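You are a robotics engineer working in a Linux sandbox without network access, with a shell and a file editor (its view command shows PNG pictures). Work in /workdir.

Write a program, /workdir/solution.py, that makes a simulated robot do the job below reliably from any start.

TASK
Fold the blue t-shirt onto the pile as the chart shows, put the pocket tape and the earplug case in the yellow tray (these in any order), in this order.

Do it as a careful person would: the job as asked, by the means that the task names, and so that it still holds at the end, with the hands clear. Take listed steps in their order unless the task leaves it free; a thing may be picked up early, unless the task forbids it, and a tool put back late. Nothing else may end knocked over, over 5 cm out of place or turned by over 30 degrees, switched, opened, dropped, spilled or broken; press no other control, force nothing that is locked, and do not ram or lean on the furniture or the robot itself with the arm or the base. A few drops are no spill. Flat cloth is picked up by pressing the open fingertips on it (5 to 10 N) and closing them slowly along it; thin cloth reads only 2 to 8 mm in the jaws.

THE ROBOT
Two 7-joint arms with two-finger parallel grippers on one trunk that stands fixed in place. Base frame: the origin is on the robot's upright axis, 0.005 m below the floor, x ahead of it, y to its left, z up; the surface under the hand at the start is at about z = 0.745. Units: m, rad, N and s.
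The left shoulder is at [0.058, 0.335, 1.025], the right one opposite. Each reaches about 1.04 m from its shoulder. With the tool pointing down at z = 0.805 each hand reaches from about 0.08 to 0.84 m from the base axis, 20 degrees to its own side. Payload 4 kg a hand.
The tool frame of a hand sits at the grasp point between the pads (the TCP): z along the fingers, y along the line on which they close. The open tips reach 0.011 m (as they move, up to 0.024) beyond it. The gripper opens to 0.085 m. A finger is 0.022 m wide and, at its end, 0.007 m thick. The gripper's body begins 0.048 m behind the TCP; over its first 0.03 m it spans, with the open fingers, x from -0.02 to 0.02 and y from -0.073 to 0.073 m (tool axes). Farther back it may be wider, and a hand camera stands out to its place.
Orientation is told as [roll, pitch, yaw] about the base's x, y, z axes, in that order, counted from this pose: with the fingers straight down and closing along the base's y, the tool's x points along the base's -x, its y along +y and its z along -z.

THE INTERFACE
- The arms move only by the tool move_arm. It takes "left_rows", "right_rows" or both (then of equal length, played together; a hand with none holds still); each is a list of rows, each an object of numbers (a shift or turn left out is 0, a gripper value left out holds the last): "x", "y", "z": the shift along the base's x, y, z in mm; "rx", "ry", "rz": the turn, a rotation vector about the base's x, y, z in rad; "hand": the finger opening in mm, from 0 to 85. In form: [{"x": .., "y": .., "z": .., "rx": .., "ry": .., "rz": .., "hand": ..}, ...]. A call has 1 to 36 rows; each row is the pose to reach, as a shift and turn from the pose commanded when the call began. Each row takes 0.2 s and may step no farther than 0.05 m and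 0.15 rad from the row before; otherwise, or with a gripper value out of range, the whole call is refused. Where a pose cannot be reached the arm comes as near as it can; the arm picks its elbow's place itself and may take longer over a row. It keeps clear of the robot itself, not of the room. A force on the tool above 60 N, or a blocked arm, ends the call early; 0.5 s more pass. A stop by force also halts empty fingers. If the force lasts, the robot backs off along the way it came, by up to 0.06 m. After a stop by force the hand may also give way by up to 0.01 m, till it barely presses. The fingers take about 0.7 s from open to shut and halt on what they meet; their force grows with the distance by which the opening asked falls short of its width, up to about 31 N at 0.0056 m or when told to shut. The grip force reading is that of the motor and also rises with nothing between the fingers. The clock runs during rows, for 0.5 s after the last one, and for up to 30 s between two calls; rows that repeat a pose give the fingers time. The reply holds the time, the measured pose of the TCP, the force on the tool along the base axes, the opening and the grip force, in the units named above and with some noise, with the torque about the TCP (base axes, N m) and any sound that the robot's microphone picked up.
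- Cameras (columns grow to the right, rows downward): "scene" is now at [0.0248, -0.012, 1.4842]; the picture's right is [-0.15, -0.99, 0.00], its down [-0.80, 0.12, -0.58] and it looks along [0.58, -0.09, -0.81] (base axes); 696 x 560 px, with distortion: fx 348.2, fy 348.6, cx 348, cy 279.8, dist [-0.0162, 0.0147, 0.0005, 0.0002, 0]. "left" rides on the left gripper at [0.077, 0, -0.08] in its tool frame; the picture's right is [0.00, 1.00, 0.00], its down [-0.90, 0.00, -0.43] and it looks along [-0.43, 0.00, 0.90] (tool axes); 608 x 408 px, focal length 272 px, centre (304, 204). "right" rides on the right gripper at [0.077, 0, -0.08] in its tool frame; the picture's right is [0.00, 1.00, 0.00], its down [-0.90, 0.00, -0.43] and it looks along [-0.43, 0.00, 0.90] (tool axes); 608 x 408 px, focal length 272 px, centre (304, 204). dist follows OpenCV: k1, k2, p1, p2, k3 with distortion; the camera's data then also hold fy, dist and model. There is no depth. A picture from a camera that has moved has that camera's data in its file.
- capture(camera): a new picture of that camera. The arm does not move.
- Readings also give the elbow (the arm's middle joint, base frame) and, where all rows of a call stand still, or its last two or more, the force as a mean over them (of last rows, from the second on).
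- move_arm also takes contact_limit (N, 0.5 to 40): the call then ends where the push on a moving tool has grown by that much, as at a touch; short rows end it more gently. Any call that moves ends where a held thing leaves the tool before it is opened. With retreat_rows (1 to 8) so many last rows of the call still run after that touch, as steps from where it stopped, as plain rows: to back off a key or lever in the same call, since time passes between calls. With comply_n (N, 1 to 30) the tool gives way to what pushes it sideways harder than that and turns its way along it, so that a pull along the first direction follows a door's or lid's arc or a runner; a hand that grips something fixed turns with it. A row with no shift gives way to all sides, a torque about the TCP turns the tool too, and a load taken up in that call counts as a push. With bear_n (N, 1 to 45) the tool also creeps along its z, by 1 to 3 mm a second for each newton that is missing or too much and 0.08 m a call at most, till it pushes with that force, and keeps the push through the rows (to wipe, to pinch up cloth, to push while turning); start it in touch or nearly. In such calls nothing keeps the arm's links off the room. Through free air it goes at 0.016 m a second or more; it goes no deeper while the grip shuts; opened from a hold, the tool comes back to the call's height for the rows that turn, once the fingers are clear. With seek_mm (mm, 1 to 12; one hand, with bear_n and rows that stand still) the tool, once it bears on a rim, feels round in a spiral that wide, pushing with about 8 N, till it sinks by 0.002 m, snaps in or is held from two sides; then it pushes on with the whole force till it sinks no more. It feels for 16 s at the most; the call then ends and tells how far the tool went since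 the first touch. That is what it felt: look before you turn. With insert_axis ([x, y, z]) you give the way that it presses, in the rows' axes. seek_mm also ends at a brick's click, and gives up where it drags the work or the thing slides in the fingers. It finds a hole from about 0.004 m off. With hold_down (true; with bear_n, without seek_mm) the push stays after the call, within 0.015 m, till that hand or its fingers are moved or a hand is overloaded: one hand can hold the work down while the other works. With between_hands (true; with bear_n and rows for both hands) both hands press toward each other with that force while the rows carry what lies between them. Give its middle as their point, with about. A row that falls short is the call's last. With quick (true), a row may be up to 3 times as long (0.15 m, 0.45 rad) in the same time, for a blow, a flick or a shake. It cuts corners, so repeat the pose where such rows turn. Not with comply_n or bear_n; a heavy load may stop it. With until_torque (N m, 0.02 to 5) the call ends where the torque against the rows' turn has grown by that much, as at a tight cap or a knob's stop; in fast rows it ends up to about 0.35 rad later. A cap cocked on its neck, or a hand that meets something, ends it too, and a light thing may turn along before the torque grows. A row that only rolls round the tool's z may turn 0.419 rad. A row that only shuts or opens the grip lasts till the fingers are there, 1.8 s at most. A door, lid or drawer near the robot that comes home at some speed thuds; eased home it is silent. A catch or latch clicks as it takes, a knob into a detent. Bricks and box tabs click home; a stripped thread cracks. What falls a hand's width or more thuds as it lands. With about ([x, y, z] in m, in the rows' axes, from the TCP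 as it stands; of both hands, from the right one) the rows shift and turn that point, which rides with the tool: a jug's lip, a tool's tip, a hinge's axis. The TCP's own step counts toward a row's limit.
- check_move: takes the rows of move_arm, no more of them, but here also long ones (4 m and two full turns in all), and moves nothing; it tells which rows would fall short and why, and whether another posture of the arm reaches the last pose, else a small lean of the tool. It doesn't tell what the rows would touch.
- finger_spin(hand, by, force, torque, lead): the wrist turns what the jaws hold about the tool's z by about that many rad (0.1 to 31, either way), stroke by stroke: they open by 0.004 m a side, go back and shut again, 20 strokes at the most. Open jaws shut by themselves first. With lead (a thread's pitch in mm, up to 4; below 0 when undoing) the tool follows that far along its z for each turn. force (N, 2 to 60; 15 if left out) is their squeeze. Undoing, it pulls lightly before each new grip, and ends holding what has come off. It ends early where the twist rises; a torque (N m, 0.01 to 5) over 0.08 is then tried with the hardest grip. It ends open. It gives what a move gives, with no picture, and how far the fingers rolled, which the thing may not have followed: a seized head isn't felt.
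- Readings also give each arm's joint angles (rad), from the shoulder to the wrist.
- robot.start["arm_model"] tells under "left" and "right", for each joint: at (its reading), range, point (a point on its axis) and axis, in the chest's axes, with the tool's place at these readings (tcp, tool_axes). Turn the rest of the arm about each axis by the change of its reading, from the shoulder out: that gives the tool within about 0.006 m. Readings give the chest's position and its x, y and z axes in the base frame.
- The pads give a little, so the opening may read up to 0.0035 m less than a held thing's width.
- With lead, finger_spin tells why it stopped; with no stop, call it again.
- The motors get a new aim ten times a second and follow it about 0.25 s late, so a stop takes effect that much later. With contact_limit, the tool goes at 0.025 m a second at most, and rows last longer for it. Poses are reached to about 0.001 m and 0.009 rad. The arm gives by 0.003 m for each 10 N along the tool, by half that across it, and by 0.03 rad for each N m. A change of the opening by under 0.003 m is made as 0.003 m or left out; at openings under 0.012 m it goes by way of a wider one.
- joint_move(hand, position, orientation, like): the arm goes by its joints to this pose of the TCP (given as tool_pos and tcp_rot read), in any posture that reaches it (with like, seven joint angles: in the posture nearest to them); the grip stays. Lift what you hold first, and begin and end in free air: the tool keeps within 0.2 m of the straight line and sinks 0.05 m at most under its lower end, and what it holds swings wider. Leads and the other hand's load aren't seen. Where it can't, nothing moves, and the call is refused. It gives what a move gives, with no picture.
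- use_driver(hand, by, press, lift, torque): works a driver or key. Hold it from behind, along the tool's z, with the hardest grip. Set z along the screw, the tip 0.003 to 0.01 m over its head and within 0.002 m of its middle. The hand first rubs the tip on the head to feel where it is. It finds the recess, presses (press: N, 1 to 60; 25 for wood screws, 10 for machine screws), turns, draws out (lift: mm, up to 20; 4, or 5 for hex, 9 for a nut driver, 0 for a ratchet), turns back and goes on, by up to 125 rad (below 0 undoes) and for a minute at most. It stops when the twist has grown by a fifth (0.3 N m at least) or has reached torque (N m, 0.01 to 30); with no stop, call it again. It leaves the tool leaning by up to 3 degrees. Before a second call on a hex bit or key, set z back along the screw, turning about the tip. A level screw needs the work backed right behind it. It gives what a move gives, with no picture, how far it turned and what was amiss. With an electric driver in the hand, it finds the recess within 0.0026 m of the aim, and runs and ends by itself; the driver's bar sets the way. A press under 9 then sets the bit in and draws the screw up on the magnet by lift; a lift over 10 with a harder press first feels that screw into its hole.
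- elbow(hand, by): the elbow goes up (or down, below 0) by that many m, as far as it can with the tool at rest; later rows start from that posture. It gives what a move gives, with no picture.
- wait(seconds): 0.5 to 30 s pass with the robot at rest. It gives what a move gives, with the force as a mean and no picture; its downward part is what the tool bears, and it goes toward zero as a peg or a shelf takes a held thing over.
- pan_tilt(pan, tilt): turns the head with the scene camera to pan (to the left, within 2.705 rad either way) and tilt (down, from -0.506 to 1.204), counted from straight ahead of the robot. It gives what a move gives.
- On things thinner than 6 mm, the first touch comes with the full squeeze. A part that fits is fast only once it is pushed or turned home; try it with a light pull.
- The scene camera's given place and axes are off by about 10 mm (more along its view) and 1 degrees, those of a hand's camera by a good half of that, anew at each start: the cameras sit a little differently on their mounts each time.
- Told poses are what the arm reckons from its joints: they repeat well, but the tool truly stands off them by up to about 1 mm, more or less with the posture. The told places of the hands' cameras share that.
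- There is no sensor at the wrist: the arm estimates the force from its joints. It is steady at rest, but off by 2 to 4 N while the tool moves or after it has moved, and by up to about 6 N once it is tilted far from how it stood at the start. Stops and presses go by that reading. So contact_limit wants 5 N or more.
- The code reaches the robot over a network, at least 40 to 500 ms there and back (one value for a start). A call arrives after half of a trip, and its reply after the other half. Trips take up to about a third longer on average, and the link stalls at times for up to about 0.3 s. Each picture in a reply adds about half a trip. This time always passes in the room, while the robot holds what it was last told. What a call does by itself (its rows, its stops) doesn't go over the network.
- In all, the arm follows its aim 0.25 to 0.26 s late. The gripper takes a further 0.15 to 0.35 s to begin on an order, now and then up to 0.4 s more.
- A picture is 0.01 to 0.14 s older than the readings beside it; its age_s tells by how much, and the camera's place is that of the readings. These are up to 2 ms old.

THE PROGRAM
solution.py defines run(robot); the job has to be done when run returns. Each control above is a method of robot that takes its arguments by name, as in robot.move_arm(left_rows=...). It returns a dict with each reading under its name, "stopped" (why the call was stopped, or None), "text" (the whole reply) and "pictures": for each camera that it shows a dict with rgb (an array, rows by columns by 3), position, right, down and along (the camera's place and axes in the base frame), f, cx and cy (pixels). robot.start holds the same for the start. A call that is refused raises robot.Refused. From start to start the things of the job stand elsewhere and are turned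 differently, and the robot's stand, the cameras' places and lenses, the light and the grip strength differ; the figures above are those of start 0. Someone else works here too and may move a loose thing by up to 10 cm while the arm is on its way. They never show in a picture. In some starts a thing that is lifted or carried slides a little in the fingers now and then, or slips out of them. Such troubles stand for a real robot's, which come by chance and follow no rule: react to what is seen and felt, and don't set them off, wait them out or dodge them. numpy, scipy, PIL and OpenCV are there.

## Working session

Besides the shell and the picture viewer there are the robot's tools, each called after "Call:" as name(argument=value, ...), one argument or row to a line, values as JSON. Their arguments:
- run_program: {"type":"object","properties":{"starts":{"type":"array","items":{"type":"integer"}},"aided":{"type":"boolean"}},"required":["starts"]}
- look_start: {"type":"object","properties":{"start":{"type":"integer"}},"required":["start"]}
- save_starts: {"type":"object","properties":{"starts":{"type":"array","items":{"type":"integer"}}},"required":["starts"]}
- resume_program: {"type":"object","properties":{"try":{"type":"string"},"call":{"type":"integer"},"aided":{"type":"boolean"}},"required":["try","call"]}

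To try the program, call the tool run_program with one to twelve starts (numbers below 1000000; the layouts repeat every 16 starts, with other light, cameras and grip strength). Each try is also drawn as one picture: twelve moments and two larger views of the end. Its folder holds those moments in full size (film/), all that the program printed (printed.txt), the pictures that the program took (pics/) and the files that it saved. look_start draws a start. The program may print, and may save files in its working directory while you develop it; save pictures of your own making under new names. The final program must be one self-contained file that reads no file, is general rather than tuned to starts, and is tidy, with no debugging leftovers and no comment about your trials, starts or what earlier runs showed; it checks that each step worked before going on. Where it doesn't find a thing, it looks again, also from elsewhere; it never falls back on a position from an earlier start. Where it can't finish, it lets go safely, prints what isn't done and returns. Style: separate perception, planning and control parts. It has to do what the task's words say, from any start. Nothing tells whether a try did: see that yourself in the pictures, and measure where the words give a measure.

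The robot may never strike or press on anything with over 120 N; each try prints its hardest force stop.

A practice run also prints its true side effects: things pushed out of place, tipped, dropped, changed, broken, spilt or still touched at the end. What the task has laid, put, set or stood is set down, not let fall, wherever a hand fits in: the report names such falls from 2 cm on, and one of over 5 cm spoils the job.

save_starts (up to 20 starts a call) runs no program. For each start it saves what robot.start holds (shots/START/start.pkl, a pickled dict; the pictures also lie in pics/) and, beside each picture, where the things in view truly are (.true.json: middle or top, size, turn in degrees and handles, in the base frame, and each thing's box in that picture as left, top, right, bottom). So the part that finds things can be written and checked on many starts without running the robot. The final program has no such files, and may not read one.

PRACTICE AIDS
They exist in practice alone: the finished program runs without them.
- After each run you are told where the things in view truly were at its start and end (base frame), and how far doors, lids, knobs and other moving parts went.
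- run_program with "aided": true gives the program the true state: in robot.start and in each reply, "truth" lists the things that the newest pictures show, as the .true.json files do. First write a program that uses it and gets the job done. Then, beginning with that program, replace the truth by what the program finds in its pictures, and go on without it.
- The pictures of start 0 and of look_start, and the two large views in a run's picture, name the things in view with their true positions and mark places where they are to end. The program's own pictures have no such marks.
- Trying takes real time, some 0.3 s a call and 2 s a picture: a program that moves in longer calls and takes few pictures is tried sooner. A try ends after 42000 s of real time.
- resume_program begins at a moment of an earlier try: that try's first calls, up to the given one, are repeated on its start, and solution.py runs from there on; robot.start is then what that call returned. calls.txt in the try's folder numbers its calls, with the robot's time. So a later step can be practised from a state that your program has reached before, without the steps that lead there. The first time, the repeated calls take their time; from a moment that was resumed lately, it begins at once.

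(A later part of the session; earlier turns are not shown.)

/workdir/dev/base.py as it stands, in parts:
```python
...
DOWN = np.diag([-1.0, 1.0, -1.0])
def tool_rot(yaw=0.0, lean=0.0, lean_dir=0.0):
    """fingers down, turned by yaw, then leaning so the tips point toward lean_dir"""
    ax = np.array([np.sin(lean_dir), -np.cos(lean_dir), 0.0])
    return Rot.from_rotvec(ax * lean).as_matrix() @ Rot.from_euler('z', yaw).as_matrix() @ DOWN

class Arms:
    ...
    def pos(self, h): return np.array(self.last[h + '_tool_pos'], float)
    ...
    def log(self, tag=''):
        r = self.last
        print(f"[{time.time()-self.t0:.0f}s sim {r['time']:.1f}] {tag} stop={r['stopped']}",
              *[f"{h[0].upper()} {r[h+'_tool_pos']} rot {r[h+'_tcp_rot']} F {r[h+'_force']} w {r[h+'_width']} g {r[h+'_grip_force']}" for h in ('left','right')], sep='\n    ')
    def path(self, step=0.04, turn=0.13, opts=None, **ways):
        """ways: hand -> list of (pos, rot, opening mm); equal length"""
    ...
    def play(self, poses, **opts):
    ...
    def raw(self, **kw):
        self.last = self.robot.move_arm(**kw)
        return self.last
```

Call:
run_program(
  starts=[0],
  aided=true,
)

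```text
start 0: the program ran to its end; ended at 33 s after 17 calls; force stops 0; side effects: ww tee is still touched; picture: runs/002_start0/film.png
truly, at the start (base frame, m): blue t-shirt middle [0.732, -0.195, 0.747], its own corners (two of the hem, then the upper outer ends) [[0.981, -0.563, 0.747], [0.484, -0.563, 0.747], [0.37, -0.013, 0.747], [1.094, -0.013, 0.746]], the middle of its top edge [0.732, 0.118, 0.747], 100% lying open; pocket tape middle [0.387, 0.184, 0.758], turned -173.0 degrees; yellow tray top [0.537, 0.229, 0.749], turned -90.0 degrees; earplug case middle [0.394, 0.355, 0.755], turned 70.0 degrees; yellow tray middle [0.537, 0.229, 0.76], turned -90.0 degrees
truly, at the end (base frame, m): blue t-shirt middle [0.729, -0.207, 0.752], its own corners (two of the hem, then the upper outer ends) [[0.983, -0.568, 0.747], [0.518, -0.533, 0.806], [0.362, -0.042, 0.746], [1.084, -0.015, 0.746]], the middle of its top edge [0.717, 0.104, 0.747], 100% lying open; pocket tape middle [0.387, 0.184, 0.758], turned -173.0 degrees; yellow tray top [0.537, 0.229, 0.749], turned -90.0 degrees; earplug case middle [0.394, 0.355, 0.755], turned 70.0 degrees; folded t-shirt middle [0.569, -0.753, 0.774], turned -86.0 degrees; folded t-shirt middle [0.585, -0.756, 0.754], turned -89.0 degrees; yellow tray middle [0.537, 0.229, 0.76], turned -90.0 degrees
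1, 0.0001, 1.0]]
head pan, tilt: [-0.147, 0.946]
[92s sim 30.3] pinch stop=None
    L [0.3493, 0.4502, 1.05] rot [0.0, 0.0, 0.002] F [-0.6, 1.2, 1.5] w 0.0852 g 0.1
    R [0.51, -0.5213, 0.771] rot [-0.002, -0.007, 0.005] F [-0.2, 0.6, 7.9] w 0.004 g 30.8
time: 30.3
left_tool_pos: [0.3493, 0.4502, 1.05]
left_tcp_rot: [0.0, 0.0, 0.002]
left_force: [-0.6, 1.2, 1.5]
left_mean force: [-0.64, 1.02, 1.49]
left_wrist_torque: [-0.21, 0.13, 0.04]
left_width: 0.0852
left_grip_force: 0.1
left_joint angles: [-1.52, 0.62, -1.808, 1.794, 0.6, 1.522, 2.77]
left_elbow: [0.0589, 0.5691, 1.3709]
right_tool_pos: [0.51, -0.5213, 0.771]
right_tcp_rot: [-0.002, -0.007, 0.005]
right_force: [-0.2, 0.6, 7.9]
right_mean force: [0.34, -0.02, 7.3]
right_wrist_torque: [0.01, 0.01, -0.11]
right_width: 0.004
right_grip_force: 30.8
right_joint angles: [0.253, 1.107, 1.204, 1.731, 2.002, -1.169, 1.307]
right_elbow: [0.429, -0.2442, 1.2081]
right joints allow a turn about the tool's z of: [4.363, -2.443]
chest position: [-0.0, -0.0, 1.025]
chest axes: [[1.0, 0.0, 0.0001], [0.0, 1.0, -0.0001], [-0.0001, 0.0001, 1.0]]
head pan, tilt: [-0.147, 0.946]
[136s sim 32.2] lift stop=None
    L [0.3494, 0.4501, 1.05] rot [0.0, 0.0, 0.002] F [-1.3, 1.0, 1.1] w 0.0852 g 0.1
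    R [0.5396, -0.5193, 0.857] rot [0.0, 0.005, 0.003] F [-0.7, -0.4, -0.1] w 0.004 g 31.2
[{'name': 'blue t-shirt', 'centre': [0.729, -0.207, 0.752], 'corners': [[0.507, 0.059, 0.746], [0.518, -0.533, 0.806], [0.983, -0.568, 0.747], [1.103, -0.034, 0.748]], 'top_z': 0.846, 'own_corners': [[0.983, -0.568, 0.747], [0.518, -0.533, 0.806], [0.362, -0.042, 0.746], [1.084, -0.015, 0.746]], 'lies_open': 1.0, 'neck': [0.717, 0.104, 0.747]}, {'name': 'pocket tape', 'centre': [0.387, 0.184, 0.758], 'size': [0.055, 0.05, 0.026], 'yaw': -173.0, 'tilt': 0, 'foot_top_z': [0.745, 0.771]}, {'name': 'yellow tray', 'top': [0.537, 0.229, 0.749], 'size': [0.118, 0.148], 'yaw': -90.0}, {'name': 'earplug case', 'centre': [0.394, 0.355, 0.755], 'size': [0.046, 0.034, 0.02], 'yaw': 70.0, 'tilt': 0, 'foot_top_z': [0.745, 0.765]}, {'name': 'folded t-shirt', 'centre': [0.569, -0.753, 0.774], 'size': [0.286, 0.372, 0.02], 'yaw': -86.0, 'tilt': 0, 'foot_top_z': [0.765, 0.784]}, {'name': 'folded t-shirt', 'centre': [0.585, -0.756, 0.754], 'size': [0.286, 0.372, 0.02], 'yaw': -89.0, 'tilt': 0, 'foot_top_z': [0.742, 0.767]}, {'name': 'yellow tray', 'centre': [0.537, 0.229, 0.76], 'size': [0.13, 0.16, 0.03], 'yaw': -90.0, 'tilt': 0, 'foot_top_z': [0.745, 0.775]}]
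```

```bash
cd /workdir; ls -R runs/002_start0; cat runs/002_start0/calls.txt | cut -c1-200; grep -v -E "^(left_|right_|chest|head|time)" runs/002_start0/printed.txt | cut -c1-250 | head -60
```

```text
runs/002_start0:
calls.txt
film
film.png
pics
printed.txt
solution.py

runs/002_start0/film:
00_0s.png
01_11s.png
02_11s.png
03_11s.png
04_16s.png
05_16s.png
06_22s.png
07_22s.png
08_30s.png
09_33s.png
10_33s.png
11_33s.png

runs/002_start0/pics:
000_left.json
000_left.png
000_right.json
000_right.png
000_scene.json
000_scene.png
002_right.json
002_right.png
005_right.json
005_right.png
006_scene.json
006_scene.png
014_right.json
014_right.png
018_right.json
018_right.png
020_right.json
020_right.png
021_scene.json
021_scene.png
1 4.4 s move_arm
2 4.5 s capture
3 10.8 s move_arm
4 10.9 s capture
5 11.1 s capture
6 13.5 s move_arm
7 16.3 s move_arm
8 19.8 s move_arm
9 21.7 s move_arm
10 24.4 s move_arm
11 24.5 s capture
12 26.2 s move_arm
13 30.3 s move_arm
14 30.4 s capture
15 32.2 s move_arm
16 32.3 s capture
17 32.5 s capture
['Refused', 'start']
[3s sim 4.4] chart stop=None
    L [0.3494, 0.4501, 1.05] rot [0.0, 0.0, 0.002] F [0.3, 2.1, 0.1] w 0.0852 g 0.2
    R [0.6612, -0.6991, 0.9315] rot [-0.002, -0.951, -0.15] F [2.2, 2.0, 0.8] w 0.0852 g 0.1
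left joints allow a turn about the tool's z of: [0.873, -6.283]
right joints allow a turn about the tool's z of: [6.283, -0.698]
[]
taken ['stopped', 'text', 'taken', 'truth', 'pictures']
[8s sim 10.8] pile stop=None
    L [0.3494, 0.45, 1.05] rot [0.0, 0.0, 0.002] F [0.3, 0.3, 0.4] w 0.0852 g 0.1
    R [0.5744, -0.7615, 1.0432] rot [-0.024, -0.035, -0.033] F [-0.1, -1.0, 0.3] w 0.0852 g 0.1
[11s sim 13.5] pile stop=None
    L [0.3494, 0.45, 1.05] rot [0.0, 0.0, 0.002] F [-0.4, -0.2, 0.1] w 0.0852 g 0.0
    R [0.5806, -0.7785, 0.8494] rot [0.007, -0.001, -0.002] F [0.1, -0.2, 2.0] w 0.0 g 22.1
[15s sim 16.3] pile touch stop=stopped in row 11 (right hand): the force on the tool changed by as much as was asked; the commanded pose now lies on the row's line, as far along as the tool got
    L [0.3494, 0.4501, 1.05] rot [0.0, 0.0, 0.002] F [-0.3, 0.2, 0.4] w 0.0852 g 0.1
    R [0.5807, -0.779, 0.8066] rot [0.007, -0.001, -0.002] F [-0.1, 0.8, 2.2] w 0.0 g 21.6
right joints allow a turn about the tool's z of: [4.014, -2.094]
stopped in row 11 (right hand): the force on the tool changed by as much as was asked; the commanded pose now lies on the row's line, as far along as the tool got
[19s sim 19.8] table stop=None
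    L [0.3494, 0.4501, 1.05] rot [0.0, 0.0, 0.002] F [1.8, 0.0, 0.3] w 0.0852 g 0.1
    R [0.399, -0.4506, 0.7891] rot [-0.002, 0.0, -0.002] F [-1.0, 0.5, 1.5] w 0.0 g 22.8
[20s sim 21.7] table touch stop=stopped in row 6 (right hand): the force on the tool changed by as much as was asked; the commanded pose now lies on the row's line, as far along as the tool got
    L [0.3494, 0.4501, 1.05] rot [0.0, 0.0, 0.002] F [1.5, 1.1, -0.2] w 0.0852 g 0.0
    R [0.4001, -0.45, 0.7689] rot [-0.002, 0.0, -0.002] F [-0.2, 0.7, 1.4] w 0.0 g 22.2
[26s sim 24.4] over hem stop=None
    L [0.3494, 0.4501, 1.05] rot [0.0, 0.0, 0.002] F [-0.7, 1.0, 1.4] w 0.0852 g 0.1
    R [0.5091, -0.5208, 0.7747] rot [-0.002, 0.0, 0.007] F [1.5, 0.6, 0.1] w 0.04 g 0.1
[39s sim 26.2] bear stop=None
    L [0.3493, 0.4502, 1.05] rot [0.0, 0.0, 0.002] F [-0.7, 0.9, 1.6] w 0.0852 g 0.1
    R [0.5093, -0.5207, 0.7697] rot [-0.002, -0.002, 0.007] F [-1.2, 0.5, 7.7] w 0.04 g 0.6
right joints allow a turn about the tool's z of: [4.363, -2.443]
[92s sim 30.3] pinch stop=None
    L [0.3493, 0.4502, 1.05] rot [0.0, 0.0, 0.002] F [-0.6, 1.2, 1.5] w 0.0852 g 0.1
    R [0.51, -0.5213, 0.771] rot [-0.002, -0.007, 0.005] F [-0.2, 0.6, 7.9] w 0.004 g 30.8
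right joints allow a turn about the tool's z of: [4.363, -2.443]
[136s sim 32.2] lift stop=None
    L [0.3494, 0.4501, 1.05] rot [0.0, 0.0, 0.002] F [-1.3, 1.0, 1.1] w 0.0852 g 0.1
    R [0.5396, -0.5193, 0.857] rot [0.0, 0.005, 0.003] F [-0.7, -0.4, -0.1] w 0.004 g 31.2
[{'name': 'blue t-shirt', 'centre': [0.729, -0.207, 0.752], 'corners': [[0.507, 0.059, 0.746], [0.518, -0.533, 0.806], [0.983, -0.568, 0.747], [1.103, -0.034, 0.748]], 'top_z': 0.846, 'own_corners': [[0.983, -0.568, 0.747], [0.518, -0.533, 0.806], [0
```

View /workdir/runs/002_start0/film.png

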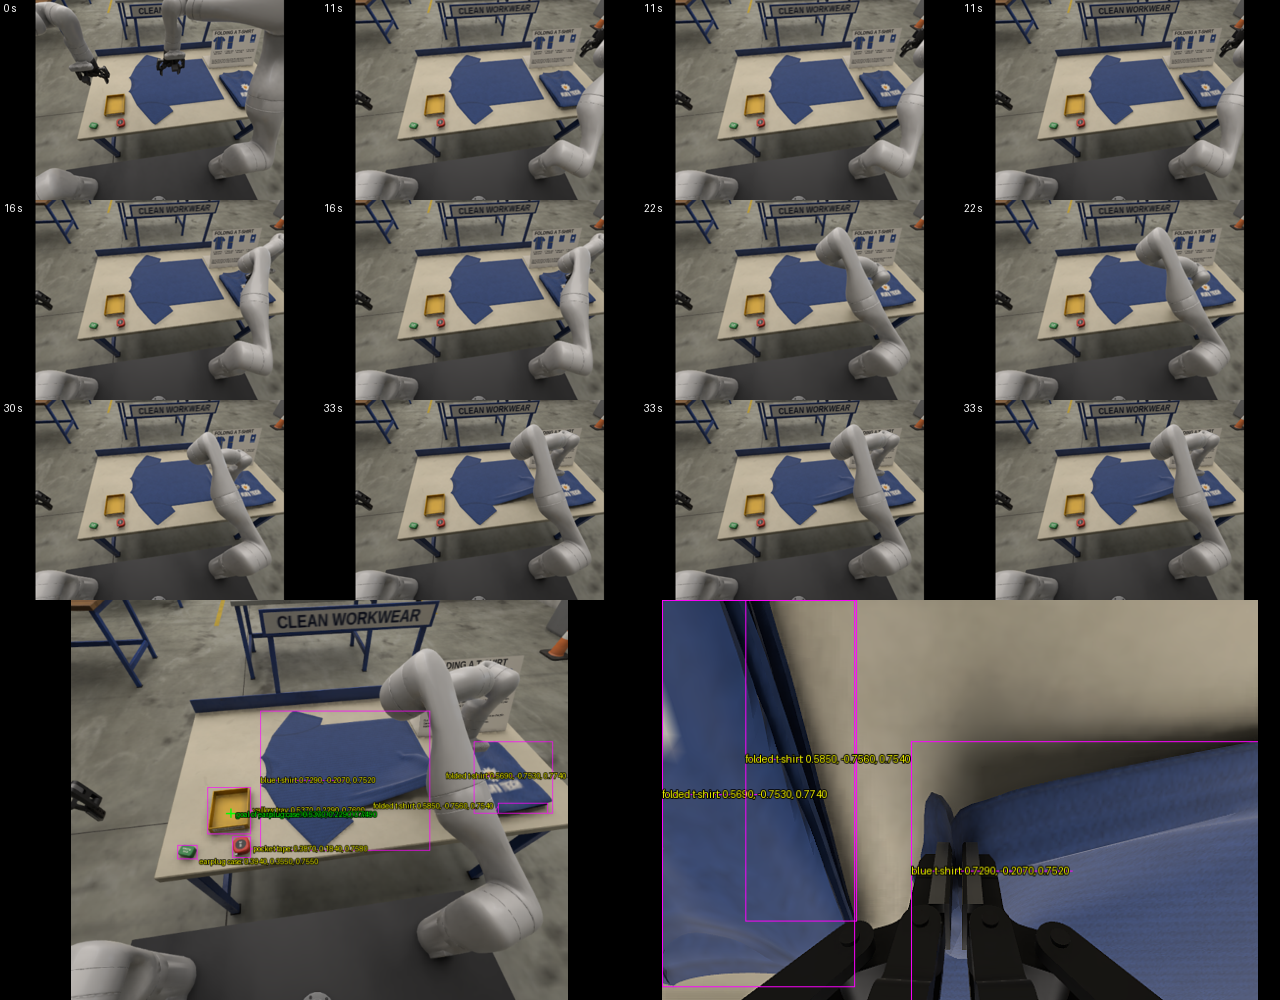

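```bash
cd /workdir; which gcc g++ cc clang tcc rustc go; python3 --version; python3 -c "
import pkgutil; print([m.name for m in pkgutil.iter_modules() if 'site-packages' in str(m.module_finder) or 'dist-packages' in str(m.module_finder)])"
cat > dev/mont.py <<'EOF'
import sys
from PIL import Image, ImageDraw
out=sys.argv[1]; cols=int(sys.argv[2]); W=int(sys.argv[3]); fs=sys.argv[4:]
ims=[]
for f in fs:
    crop=None
    if '@' in f: f,c=f.split('@'); crop=tuple(map(int,c.split(',')))
    im=Image.open(f).convert('RGB')
    if crop: im=im.crop(crop)
    im=im.resize((W,int(im.height*W/im.width)),Image.LANCZOS)
    ImageDraw.Draw(im).text((3,3),f.split('/')[-1],fill=(255,255,0))
    ims.append(im)
rows=[ims[i:i+cols] for i in range(0,len(ims),cols)]
M=Image.new('RGB',(W*cols,sum(max(i.height for i in r) for r in rows)))
y=0
for r in rows:
    for j,i in enumerate(r): M.paste(i,(j*W,y))
    y+=max(i.height for i in r)
M.save(out)
EOF
cd runs/002_start0/pics; python3 /workdir/dev/mont.py /tmp/a.png 2 700 002_right.png 005_right.png 014_right.png 018_right.png 006_scene.png@100,100,696,420 021_scene.png@100,100,696,420; python3 -c "
from PIL import Image
Image.open('002_right.png').rotate(180).resize((1216,816),Image.LANCZOS).save('/tmp/b.png')"
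```

```text
Python 3.13.15
['OpenGL', 'PIL', 'absl', 'etils', 'fsspec', 'glfw', 'importlib_resources', 'mujoco', 'numpy', 'scipy', 'typing_extensions', 'zipp']which: no gcc in (/usr/local/sbin:/usr/local/bin:/usr/sbin:/usr/bin:/sbin:/bin)
which: no g++ in (/usr/local/sbin:/usr/local/bin:/usr/sbin:/usr/bin:/sbin:/bin)
which: no cc in (/usr/local/sbin:/usr/local/bin:/usr/sbin:/usr/bin:/sbin:/bin)
which: no clang in (/usr/local/sbin:/usr/local/bin:/usr/sbin:/usr/bin:/sbin:/bin)
which: no tcc in (/usr/local/sbin:/usr/local/bin:/usr/sbin:/usr/bin:/sbin:/bin)
which: no rustc in (/usr/local/sbin:/usr/local/bin:/usr/sbin:/usr/bin:/sbin:/bin)
which: no go in (/usr/local/sbin:/usr/local/bin:/usr/sbin:/usr/bin:/sbin:/bin)
```

View /tmp/a.png

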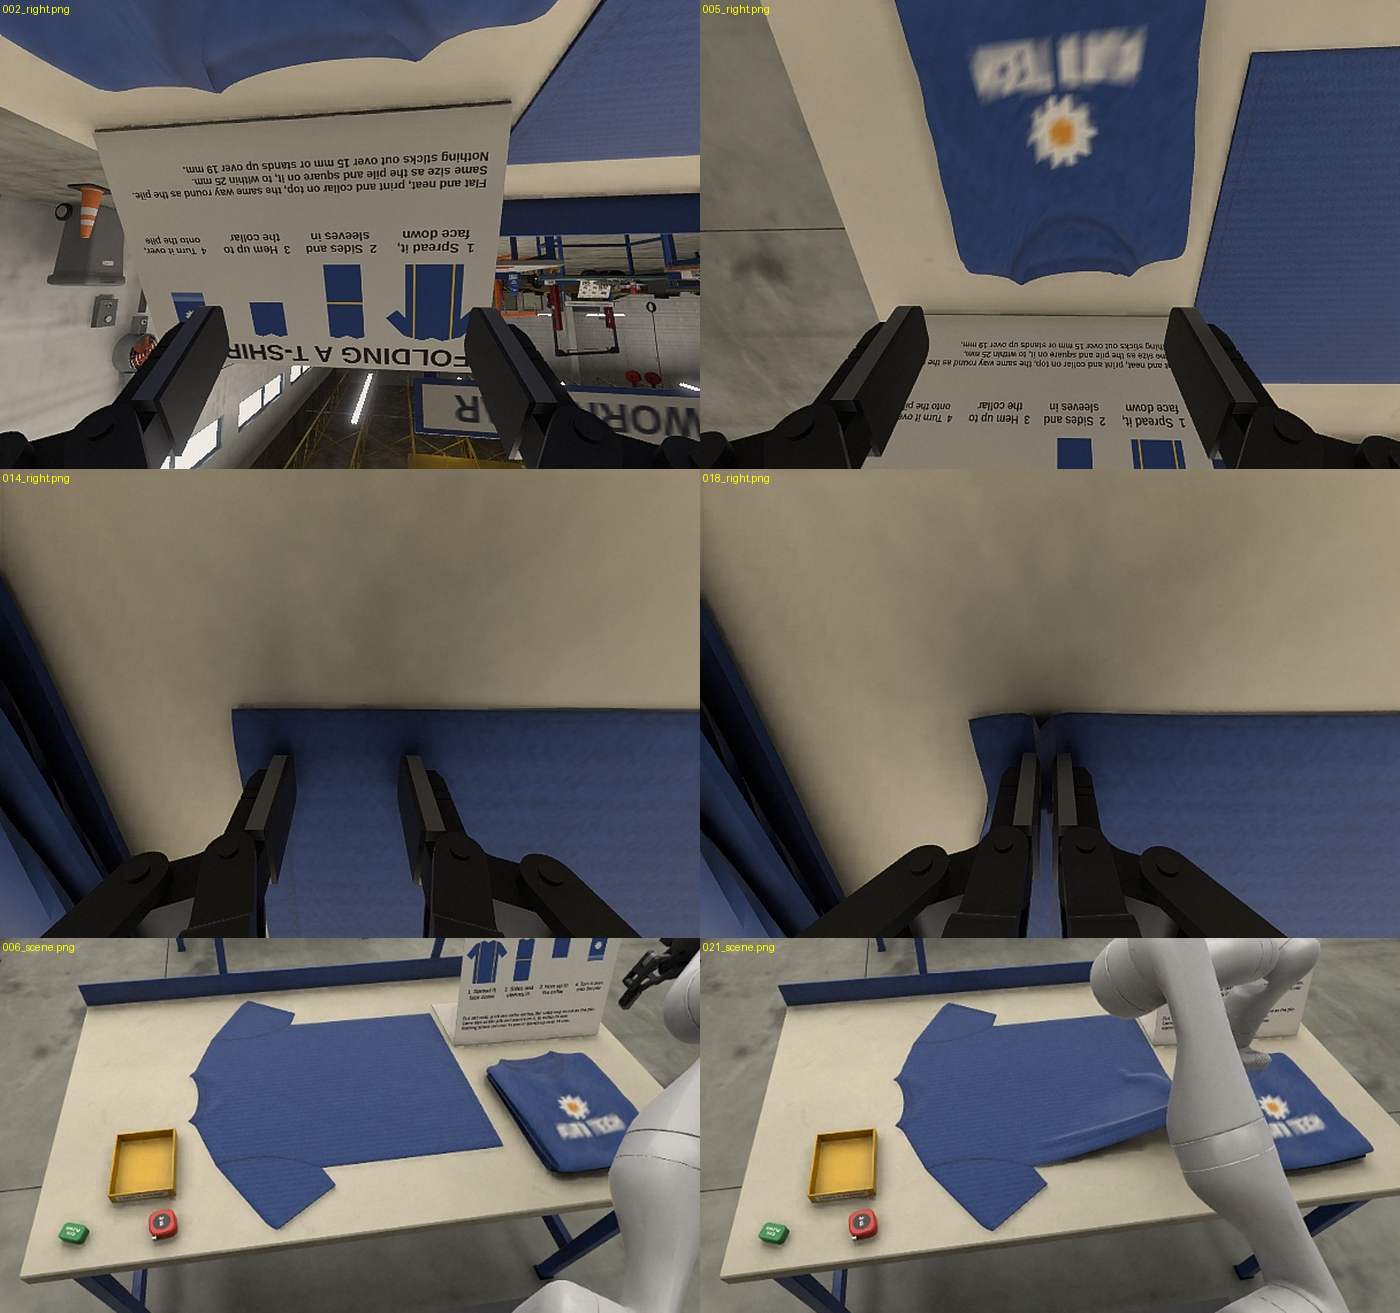

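```bash
cd /workdir/dev && cat > kin.py <<'EOF'
class Chain:
    def __init__(self, model, chest):
        self.at = np.array(model['at']); self.lim = np.array(model['range'])
        self.pt = np.array(model['point']) + chest; self.ax = np.array(model['axis'])
        self.ax /= np.linalg.norm(self.ax, axis=1)[:, None]
        self.tcp = np.array(model['tcp']) + chest; self.R = np.array(model['tool_axes']).T
    def fk(self, q):
        R, t = np.eye(3), np.zeros(3); P, A = [], []
        turns = Rot.from_rotvec(self.ax * (np.asarray(q) - self.at)[:, None]).as_matrix()
        for p, a, T in zip(self.pt, self.ax, turns):
            P.append(R @ p + t); A.append(R @ a)
            t = t + R @ (p - T @ p); R = R @ T
        return R @ self.tcp + t, R @ self.R, np.array(P), np.array(A)
    def ik(self, p, R, q0, iters=80):
        q = np.array(q0, float)
        for i in range(iters):
            pp, RR, P, A = self.fk(q)
            e = np.r_[p - pp, 0.3 * Rot.from_matrix(R @ RR.T).as_rotvec()]
            J = np.vstack([np.cross(A, pp - P).T, 0.3 * A.T])
            Ji = J.T @ np.linalg.inv(J @ J.T + 1e-4 * np.eye(6))
            g = np.zeros(7); g[2] = 0.3 * (q0[2] - q[2]) * (i < iters - 10)
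            dq = Ji @ e + g - Ji @ (J @ g)
            q = np.clip(q + dq * min(1, 0.3 / (np.abs(dq).max() + 1e-9)), self.lim[:, 0] + 0.03, self.lim[:, 1] - 0.03)
        return q, np.linalg.norm(e)
EOF
cat > vis.py <<'EOF'
import json, numpy as np, cv2
from PIL import Image
def load(f):
    c=json.load(open(f.replace('.png','.json')))
    for k in ('position','right','down','along'): c[k]=np.array(c[k])
    c['rgb']=np.array(Image.open(f).convert('RGB')); return c
def project(c,P):
    d=np.asarray(P,float)-c['position']; z=d@c['along']; x=d@c['right']/z; y=d@c['down']/z
    if 'dist' in c:
        k1,k2,p1,p2,k3=c['dist']; r=x*x+y*y; s=1+r*(k1+r*(k2+r*k3))
        x,y=x*s+2*p1*x*y+p2*(r+2*x*x), y*s+p1*(r+2*y*y)+2*p2*x*y
    u=np.stack([c['cx']+c['f']*x,c['cy']+c.get('fy',c['f'])*y],-1); u[z<=0]=-1e4
    return u
def top(c,z,x0=0.2,x1=1.2,y0=-1.1,y1=0.5,res=0.002,grid=True):
    X,Y=np.meshgrid(np.arange(x1,x0,-res),np.arange(y1,y0,-res),indexing='ij')
    u=project(c,np.stack([X,Y,np.full_like(X,z)],-1)).astype(np.float32)-0.5
    im=cv2.remap(c['rgb'],u[...,0],u[...,1],cv2.INTER_CUBIC)
    if grid:
        for x in np.arange(np.ceil(x0*10)/10,x1,0.1):
            r=int(round((x1-x)/res)); cv2.putText(im,f'{x:.1f}',(0,r),0,0.4,(255,0,0))
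            for y in np.arange(np.ceil(y0*10)/10,y1,0.1):
                cv2.drawMarker(im,(int(round((y1-y)/res)),r),(255,0,0),0,5)
        for y in np.arange(np.ceil(y0*10)/10,y1,0.1): cv2.putText(im,f'{y:.1f}',(int((y1-y)/res)-10,10),0,0.4,(255,0,0))
    return im
EOF
cat > /tmp/t.py <<'EOF'
import sys; sys.path.insert(0,'/workdir/dev')
exec(open('/workdir/dev/base.py').read()); exec(open('/workdir/dev/kin.py').read())
from vis import *
import pickle
np.set_printoptions(precision=3,suppress=True,linewidth=150)
d=pickle.load(open('/workdir/shots/0/start.pkl','rb'))
for h in ('left','right'):
    C=Chain(d['arm_model'][h],np.array(d['chest position']))
    for q in ([0]*7,[0,0.6,0,1.3,0,1.24,0],[0.5,0.6,0,1.3,0,1.24,0],[0,0.6,0,1.3,0,1.24,1.57]):
        p,R,P,A=C.fk(q); print(h,q,p,Rot.from_matrix(R@DOWN.T).as_euler('xyz'),P[3],P[5])
print(Chain(d['arm_model']['right'],np.array(d['chest position'])).fk([0.253, 1.107, 1.204, 1.731, 2.002, -1.169, 1.307])[0])
Image.fromarray(top(load('/workdir/runs/002_start0/pics/006_scene.png'),0.746,res=0.00125)).save('/tmp/a.png')
import mujoco; print(mujoco.__version__)
EOF
python3 /tmp/t.py
```

```text
left [0, 0, 0, 0, 0, 0, 0] [0.06  0.329 2.07 ] [ 3.142  0.    -0.   ] [0.06  0.335 1.446] [0.06  0.329 1.76 ]
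left [0, 0.6, 0, 1.3, 0, 1.24, 0] [0.596 0.329 0.961] [ 0.     0.002 -3.141] [0.298 0.335 1.372] [0.595 0.329 1.271]
left [0.5, 0.6, 0, 1.3, 0, 1.24, 0] [0.53  0.072 0.961] [0.    0.002 2.642] [0.271 0.221 1.372] [0.529 0.072 1.271]
left [0, 0.6, 0, 1.3, 0, 1.24, 1.57] [0.596 0.329 0.961] [-0.002  0.     1.572] [0.298 0.335 1.372] [0.595 0.329 1.271]
right [0, 0, 0, 0, 0, 0, 0] [ 0.06  -0.329  2.07 ] [ 3.142 -0.     0.   ] [ 0.06  -0.335  1.446] [ 0.06  -0.329  1.76 ]
right [0, 0.6, 0, 1.3, 0, 1.24, 0] [ 0.596 -0.329  0.961] [-0.     0.002  3.142] [ 0.298 -0.335  1.372] [ 0.595 -0.329  1.271]
right [0.5, 0.6, 0, 1.3, 0, 1.24, 0] [ 0.53  -0.072  0.961] [-0.     0.002 -2.642] [ 0.271 -0.221  1.372] [ 0.529 -0.073  1.271]
right [0, 0.6, 0, 1.3, 0, 1.24, 1.57] [ 0.596 -0.329  0.961] [ 0.002  0.    -1.572] [ 0.298 -0.335  1.372] [ 0.595 -0.329  1.271]
[ 0.51  -0.521  0.771]
3.10.0
```

View /tmp/a.png

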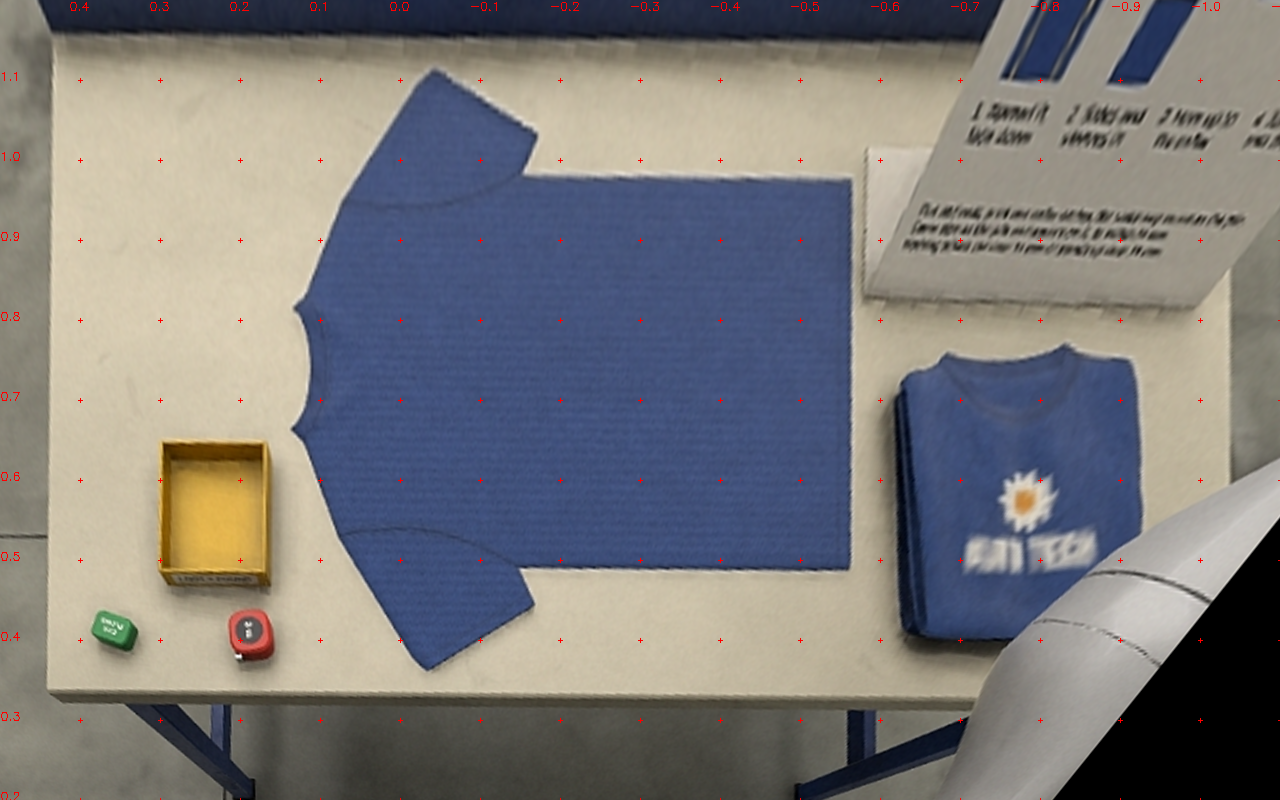

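```bash
cd /workdir/dev && cat > common.py <<'EOF'
PI=np.pi
def V(*a): return np.array(a,float)
def shirt(r):
    for t in r.get('truth',[]):
        if t['name']=='blue t-shirt': return {k:t[k] for k in t if k not in('name','box')}
def snap(robot, tag, *cams):
    for c in cams:
        r=robot.capture(camera=c)
    print('  snap',tag,shirt(r))
def jm(A,h,p,R,like):
    C=Chain(A.model[h],V(0,0,1.025))
    q,e=C.ik(np.asarray(p,float),R,like)
    A.last=A.robot.joint_move(hand=h,position=list(map(float,p)),orientation=list(map(float,Rot.from_matrix(R@DOWN.T).as_euler('xyz'))),like=list(map(float,q)))
    print('jm',h,np.round(q,2),round(e,4),A.last[h+'_joint angles'])
EOF
python3 - <<'EOF'
import pickle
d=pickle.load(open('/workdir/shots/0/start.pkl','rb'))
open('/workdir/dev/common.py','a').write('Arms.model='+repr(d['arm_model'])+'\n')
EOF
cat > e2.py <<'EOF'
def run(robot):
    A = Arms(robot); T=0.745
    # left: closing along the sleeve's opening; right: closing across the side edge
    yawL=PI+0.52; RL=tool_rot(yawL); RR=tool_rot(PI/2)
    pL=V(0.405,-0.062,0); pR=V(0.494,-0.54,0)
    Z=V(0,0,1)
    jm(A,'right',pR+Z*0.88,RR,[0,0.9,-0.4,1.6,0.3,0.7,0]); jm(A,'left',pL+Z*0.88,RL,[0.4,0.9,-0.6,1.6,0.5,0.7,0])
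    A.path(left=[(pL+Z*(T+0.028),RL,30)],right=[(pR+Z*(T+0.028),RR,30)]); A.log('over')
    snap(robot,'over','left','right')
    A.raw(left_rows=[{}]*3,right_rows=[{}]*3,bear_n=7); A.log('bear')
    inL=V(0.5,-0.87,0); inR=V(1,0,0)
    def rows(d): return [dict(x=d[0]*(30-h)/2,y=d[1]*(30-h)/2,hand=h) for h in (25,20,15,10,5,0)]+[dict(x=d[0]*15,y=d[1]*15)]
    A.raw(left_rows=rows(inL),right_rows=rows(inR),bear_n=7); A.log('pinch')
    snap(robot,'pinch','left','right')
    a=A.pos('left'); b=A.pos('right'); D=V(-0.225,-0.012,0)
    A.path(left=[(a+Z*0.012,RL,None),(a+Z*0.012+D,RL,None)],right=[(b+Z*0.012,RR,None),(b+Z*0.012+D,RR,None)],step=0.025); A.log('drag')
    snap(robot,'drag','left','right','scene')
    line=0.732-0.14+D[0]
    poses={}
    for h,p,R in(('left',a+D,RL),('right',b+D,RR)):
        d=line-p[0]+(0.015 if h=='right' else 0); P=[]
        for f in np.linspace(0,PI,17)[1:]:
            s=1-0.12*np.sin(2*f)**2
            P.append((V(line-d*np.cos(f)*s,p[1],T+0.036+max(0,(d-0.012)*np.sin(f)*s)),R,None))
        poses[h]=P
    A.play({h:poses[h][:8] for h in poses}); A.log('up'); snap(robot,'up','left','right','scene')
    A.play({h:poses[h][8:] for h in poses}); A.log('down'); snap(robot,'down','left','right','scene')
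    A.raw(left_rows=[dict(hand=35)]+[dict(x=10*i,z=12*i) for i in range(1,5)]+[dict(x=40,z=90),dict(x=40,z=130)],right_rows=[dict(hand=35)]+[dict(x=10*i,z=12*i) for i in range(1,5)]+[dict(x=40,z=90),dict(x=40,z=130)]); A.log('release')
    snap(robot,'release','left','right','scene')
    A.path(left=[(V(0.4,0.4,1.05),None,None)],right=[(V(0.45,-0.7,1.1),None,None)]); A.log('away')
    snap(robot,'away','scene')
    A.last=robot.wait(seconds=1);A.log('wait')
EOF
cat base.py kin.py common.py e2.py > ../solution.py
```

```text
(no output)
```

Call:
run_program(
  starts=[0],
  aided=true,
)

```text
start 0: the program ran to its end; ended at 50 s after 28 calls; force stops 0; side effects: none; picture: runs/003_start0/film.png
truly, at the start (base frame, m): blue t-shirt middle [0.732, -0.195, 0.747], its own corners (two of the hem, then the upper outer ends) [[0.981, -0.563, 0.747], [0.484, -0.563, 0.747], [0.37, -0.013, 0.747], [1.094, -0.013, 0.746]], the middle of its top edge [0.732, 0.118, 0.747], 100% lying open; pocket tape middle [0.387, 0.184, 0.758], turned -173.0 degrees; yellow tray top [0.537, 0.229, 0.749], turned -90.0 degrees; earplug case middle [0.394, 0.355, 0.755], turned 70.0 degrees; yellow tray middle [0.537, 0.229, 0.76], turned -90.0 degrees
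truly, at the end (base frame, m): blue t-shirt middle [0.56, -0.217, 0.75], its own corners (two of the hem, then the upper outer ends) [[0.745, -0.588, 0.747], [0.479, -0.574, 0.763], [0.509, -0.063, 0.755], [0.869, -0.039, 0.746]], the middle of its top edge [0.509, 0.095, 0.747], 76% lying open; pocket tape middle [0.387, 0.184, 0.758], turned -173.0 degrees; yellow tray top [0.537, 0.229, 0.749], turned -90.0 degrees; earplug case middle [0.394, 0.355, 0.755], turned 70.0 degrees; folded t-shirt middle [0.569, -0.753, 0.774], turned -86.0 degrees; yellow tray middle [0.537, 0.229, 0.76], turned -90.0 degrees; folded t-shirt middle [0.585, -0.756, 0.754], turned -89.0 degrees
, [0.168, -0.069, 0.721], [0.873, -0.032, 0.746]], 'lies_open': 1.0, 'neck': [0.509, 0.095, 0.747]}
[184s sim 36.5] up stop=None
    L [0.3676, -0.0862, 0.9477] rot [0.0, 0.002, -2.625] F [-0.5, 0.3, 0.2] w 0.004 g 20.3
    R [0.3674, -0.5525, 0.8676] rot [0.0, 0.0, 1.569] F [-0.1, -0.4, 2.1] w 0.0036 g 10.0
  snap up {'centre': [0.531, -0.217, 0.771], 'corners': [[0.879, -0.048, 0.747], [0.378, 0.078, 0.769], [0.362, -0.578, 0.772], [0.745, -0.588, 0.747]], 'top_z': 0.933, 'own_corners': [[0.745, -0.588, 0.747], [0.366, -0.574, 0.842], [0.348, -0.079, 0.882], [0.869, -0.039, 0.746]], 'lies_open': 0.81, 'neck': [0.509, 0.095, 0.747]}
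[234s sim 39.5] down stop=None
    L [0.5451, -0.0866, 0.7808] rot [-0.006, -0.004, -2.616] F [-0.2, 1.5, 1.7] w 0.004 g 19.4
    R [0.4655, -0.5531, 0.7813] rot [-0.002, 0.0, 1.569] F [0.5, 0.9, 1.3] w 0.0036 g 10.4
  snap down {'centre': [0.56, -0.217, 0.75], 'corners': [[0.396, 0.093, 0.751], [0.374, -0.579, 0.754], [0.745, -0.588, 0.747], [0.879, -0.048, 0.747]], 'top_z': 0.784, 'own_corners': [[0.745, -0.588, 0.747], [0.464, -0.575, 0.757], [0.51, -0.067, 0.755], [0.869, -0.039, 0.746]], 'lies_open': 0.76, 'neck': [0.509, 0.095, 0.747]}
[276s sim 43.5] release stop=None
    L [0.5854, -0.086, 0.9105] rot [-0.006, -0.004, -2.615] F [-0.4, -0.1, 0.2] w 0.0348 g 0.0
    R [0.5049, -0.5538, 0.9102] rot [-0.002, 0.0, 1.578] F [0.6, -1.1, 1.3] w 0.0356 g 0.0
  snap release {'centre': [0.56, -0.217, 0.75], 'corners': [[0.396, 0.093, 0.751], [0.373, -0.578, 0.752], [0.745, -0.588, 0.747], [0.879, -0.048, 0.747]], 'top_z': 0.781, 'own_corners': [[0.745, -0.588, 0.747], [0.479, -0.574, 0.763], [0.509, -0.063, 0.755], [0.869, -0.039, 0.746]], 'lies_open': 0.76, 'neck': [0.509, 0.095, 0.747]}
[281s sim 48.4] away stop=None
    L [0.401, 0.3992, 1.0502] rot [-0.002, 0.0, -2.616] F [0.4, 1.1, 0.6] w 0.0348 g 0.1
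    R [0.4499, -0.6992, 1.1006] rot [-0.002, 0.0, 1.578] F [0.6, -0.3, -0.1] w 0.0356 g 0.1
  snap away {'centre': [0.56, -0.217, 0.75], 'corners': [[0.396, 0.093, 0.751], [0.373, -0.578, 0.752], [0.745, -0.588, 0.747], [0.879, -0.048, 0.747]], 'top_z': 0.781, 'own_corners': [[0.745, -0.588, 0.747], [0.479, -0.574, 0.763], [0.509, -0.063, 0.755], [0.869, -0.039, 0.746]], 'lies_open': 0.76, 'neck': [0.509, 0.095, 0.747]}
[283s sim 50.3] wait stop=None
    L [0.4009, 0.3992, 1.0501] rot [-0.002, 0.0, -2.616] F [0.1, 1.2, 0.9] w 0.0348 g 0.2
    R [0.45, -0.6992, 1.1004] rot [-0.002, 0.0, 1.578] F [0.6, -0.3, -0.2] w 0.0356 g 0.0
```

```bash
cd /workdir; grep -v snap runs/003_start0/printed.txt | head -14| cut -c1-130; cd runs/003_start0/pics; ls *.png | tr '\n' ' '; python3 /workdir/dev/mont.py /tmp/a.png 4 380 $(ls *_left.png | tail -n +2) $(ls *_right.png | tail -n +2) $(ls *_scene.png | tail -n +2 | grep -v xx | sed -n '1p;2p;3p;5p' | sed 's/$/@200,150,640,480/')
```

```text
jm right [-0.71  0.62 -0.4   1.62  0.28  0.96 -1.36] 0.0 [-0.677, 0.611, -0.353, 1.623, 0.246, 0.951, -1.326]
jm left [ 0.51  0.74 -0.6   1.46  0.45  1.07 -1.72] 0.0 [0.506, 0.745, -0.597, 1.461, 0.443, 1.075, -1.712]
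[27s sim 26.3] over stop=None
    L [0.4045, -0.0612, 0.7729] rot [0.003, 0.005, -2.623] F [-0.4, 1.2, 0.6] w 0.0284 g 0.1
    R [0.4932, -0.5401, 0.7726] rot [-0.003, -0.001, 1.566] F [1.5, -0.4, 0.7] w 0.03 g 0.3
[48s sim 28.1] bear stop=None
    L [0.4051, -0.0618, 0.7709] rot [0.005, 0.007, -2.623] F [-0.6, 0.0, 7.4] w 0.0288 g 0.9
    R [0.494, -0.5404, 0.7704] rot [-0.005, 0.0, 1.568] F [0.1, 0.5, 7.2] w 0.03 g 0.0
[81s sim 30.2] pinch stop=None
    L [0.413, -0.0743, 0.7717] rot [0.009, 0.006, -2.62] F [0.2, 3.6, 4.5] w 0.004 g 20.0
    R [0.5088, -0.5408, 0.7713] rot [-0.003, 0.002, 1.566] F [-2.5, 0.3, 7.6] w 0.0036 g 10.0
[136s sim 33.5] drag stop=None
    L [0.1872, -0.0866, 0.7806] rot [-0.005, -0.002, -2.625] F [-0.2, -0.1, 0.7] w 0.004 g 19.9
    R [0.2834, -0.5517, 0.7792] rot [0.004, -0.002, 1.569] F [-0.6, -0.7, -0.2] w 0.0036 g 10.5
000_left.png 000_right.png 000_scene.png 006_left.png 007_right.png 011_left.png 012_right.png 014_left.png 015_right.png 016_scene.png 018_left.png 019_right.png 020_scene.png 022_left.png 023_right.png 024_scene.png 026_left.png 027_right.png 028_scene.png 030_scene.png 
```

View /tmp/a.png

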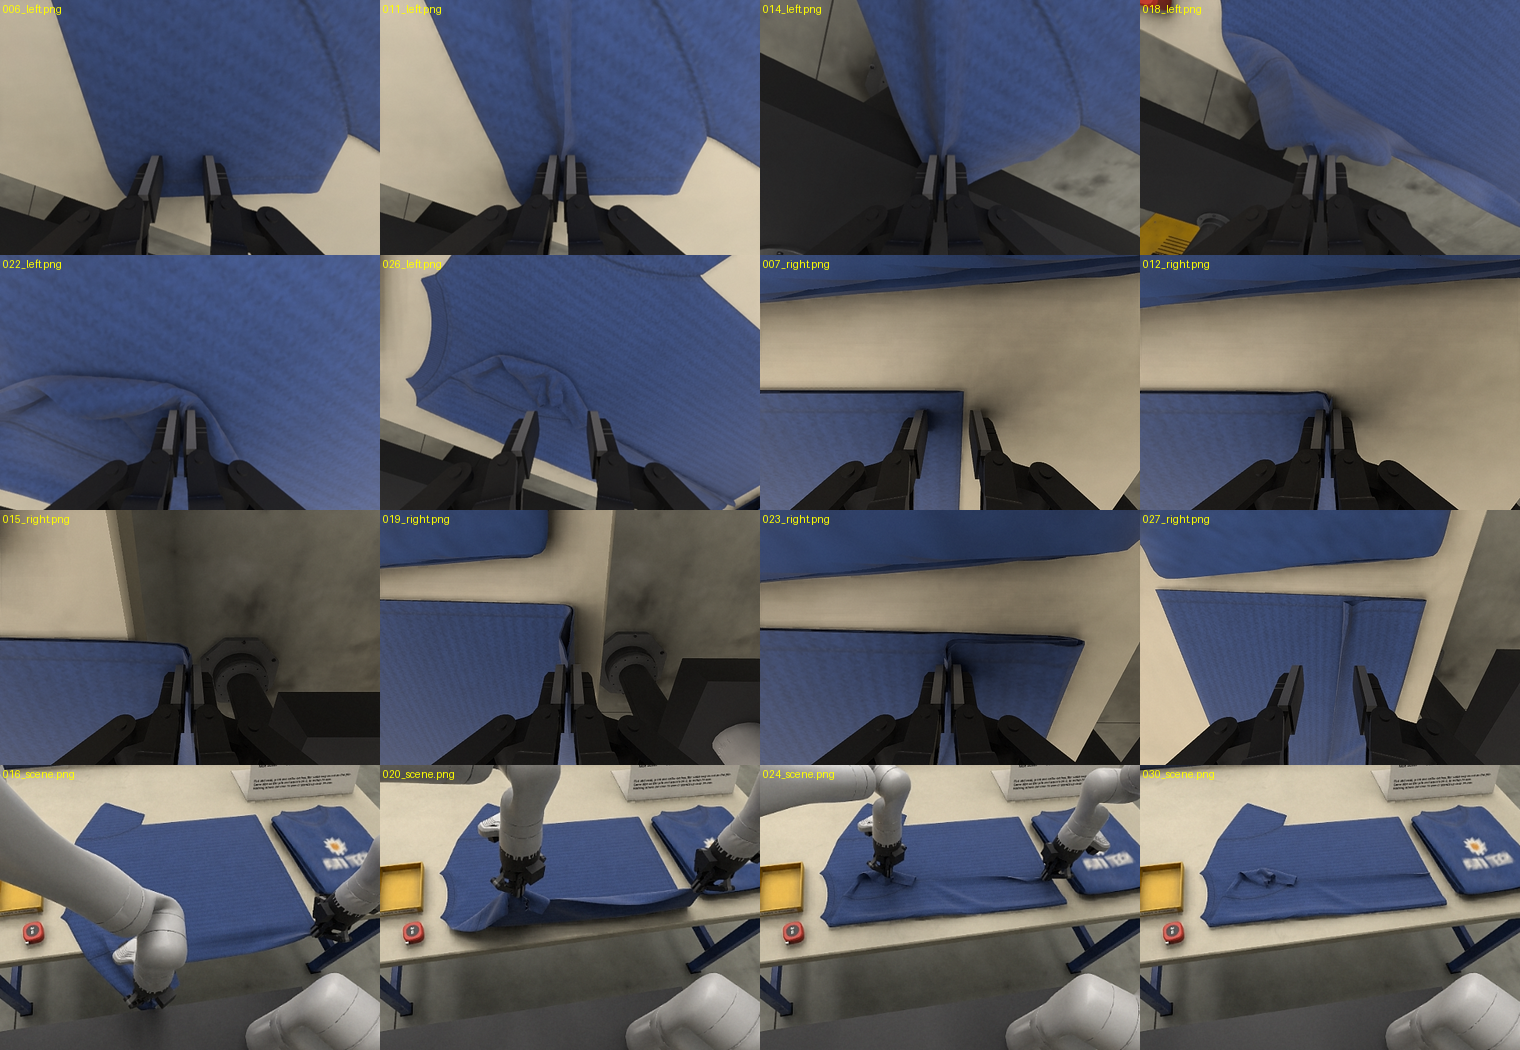

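```bash
cd /workdir/runs/003_start0/pics; python3 /workdir/dev/mont.py /tmp/a.png 2 640 023_right.png@150,130,550,400 027_right.png@150,100,550,370 026_left.png@0,80,400,350 030_scene.png@220,200,560,400
```

```text
(no output)
```

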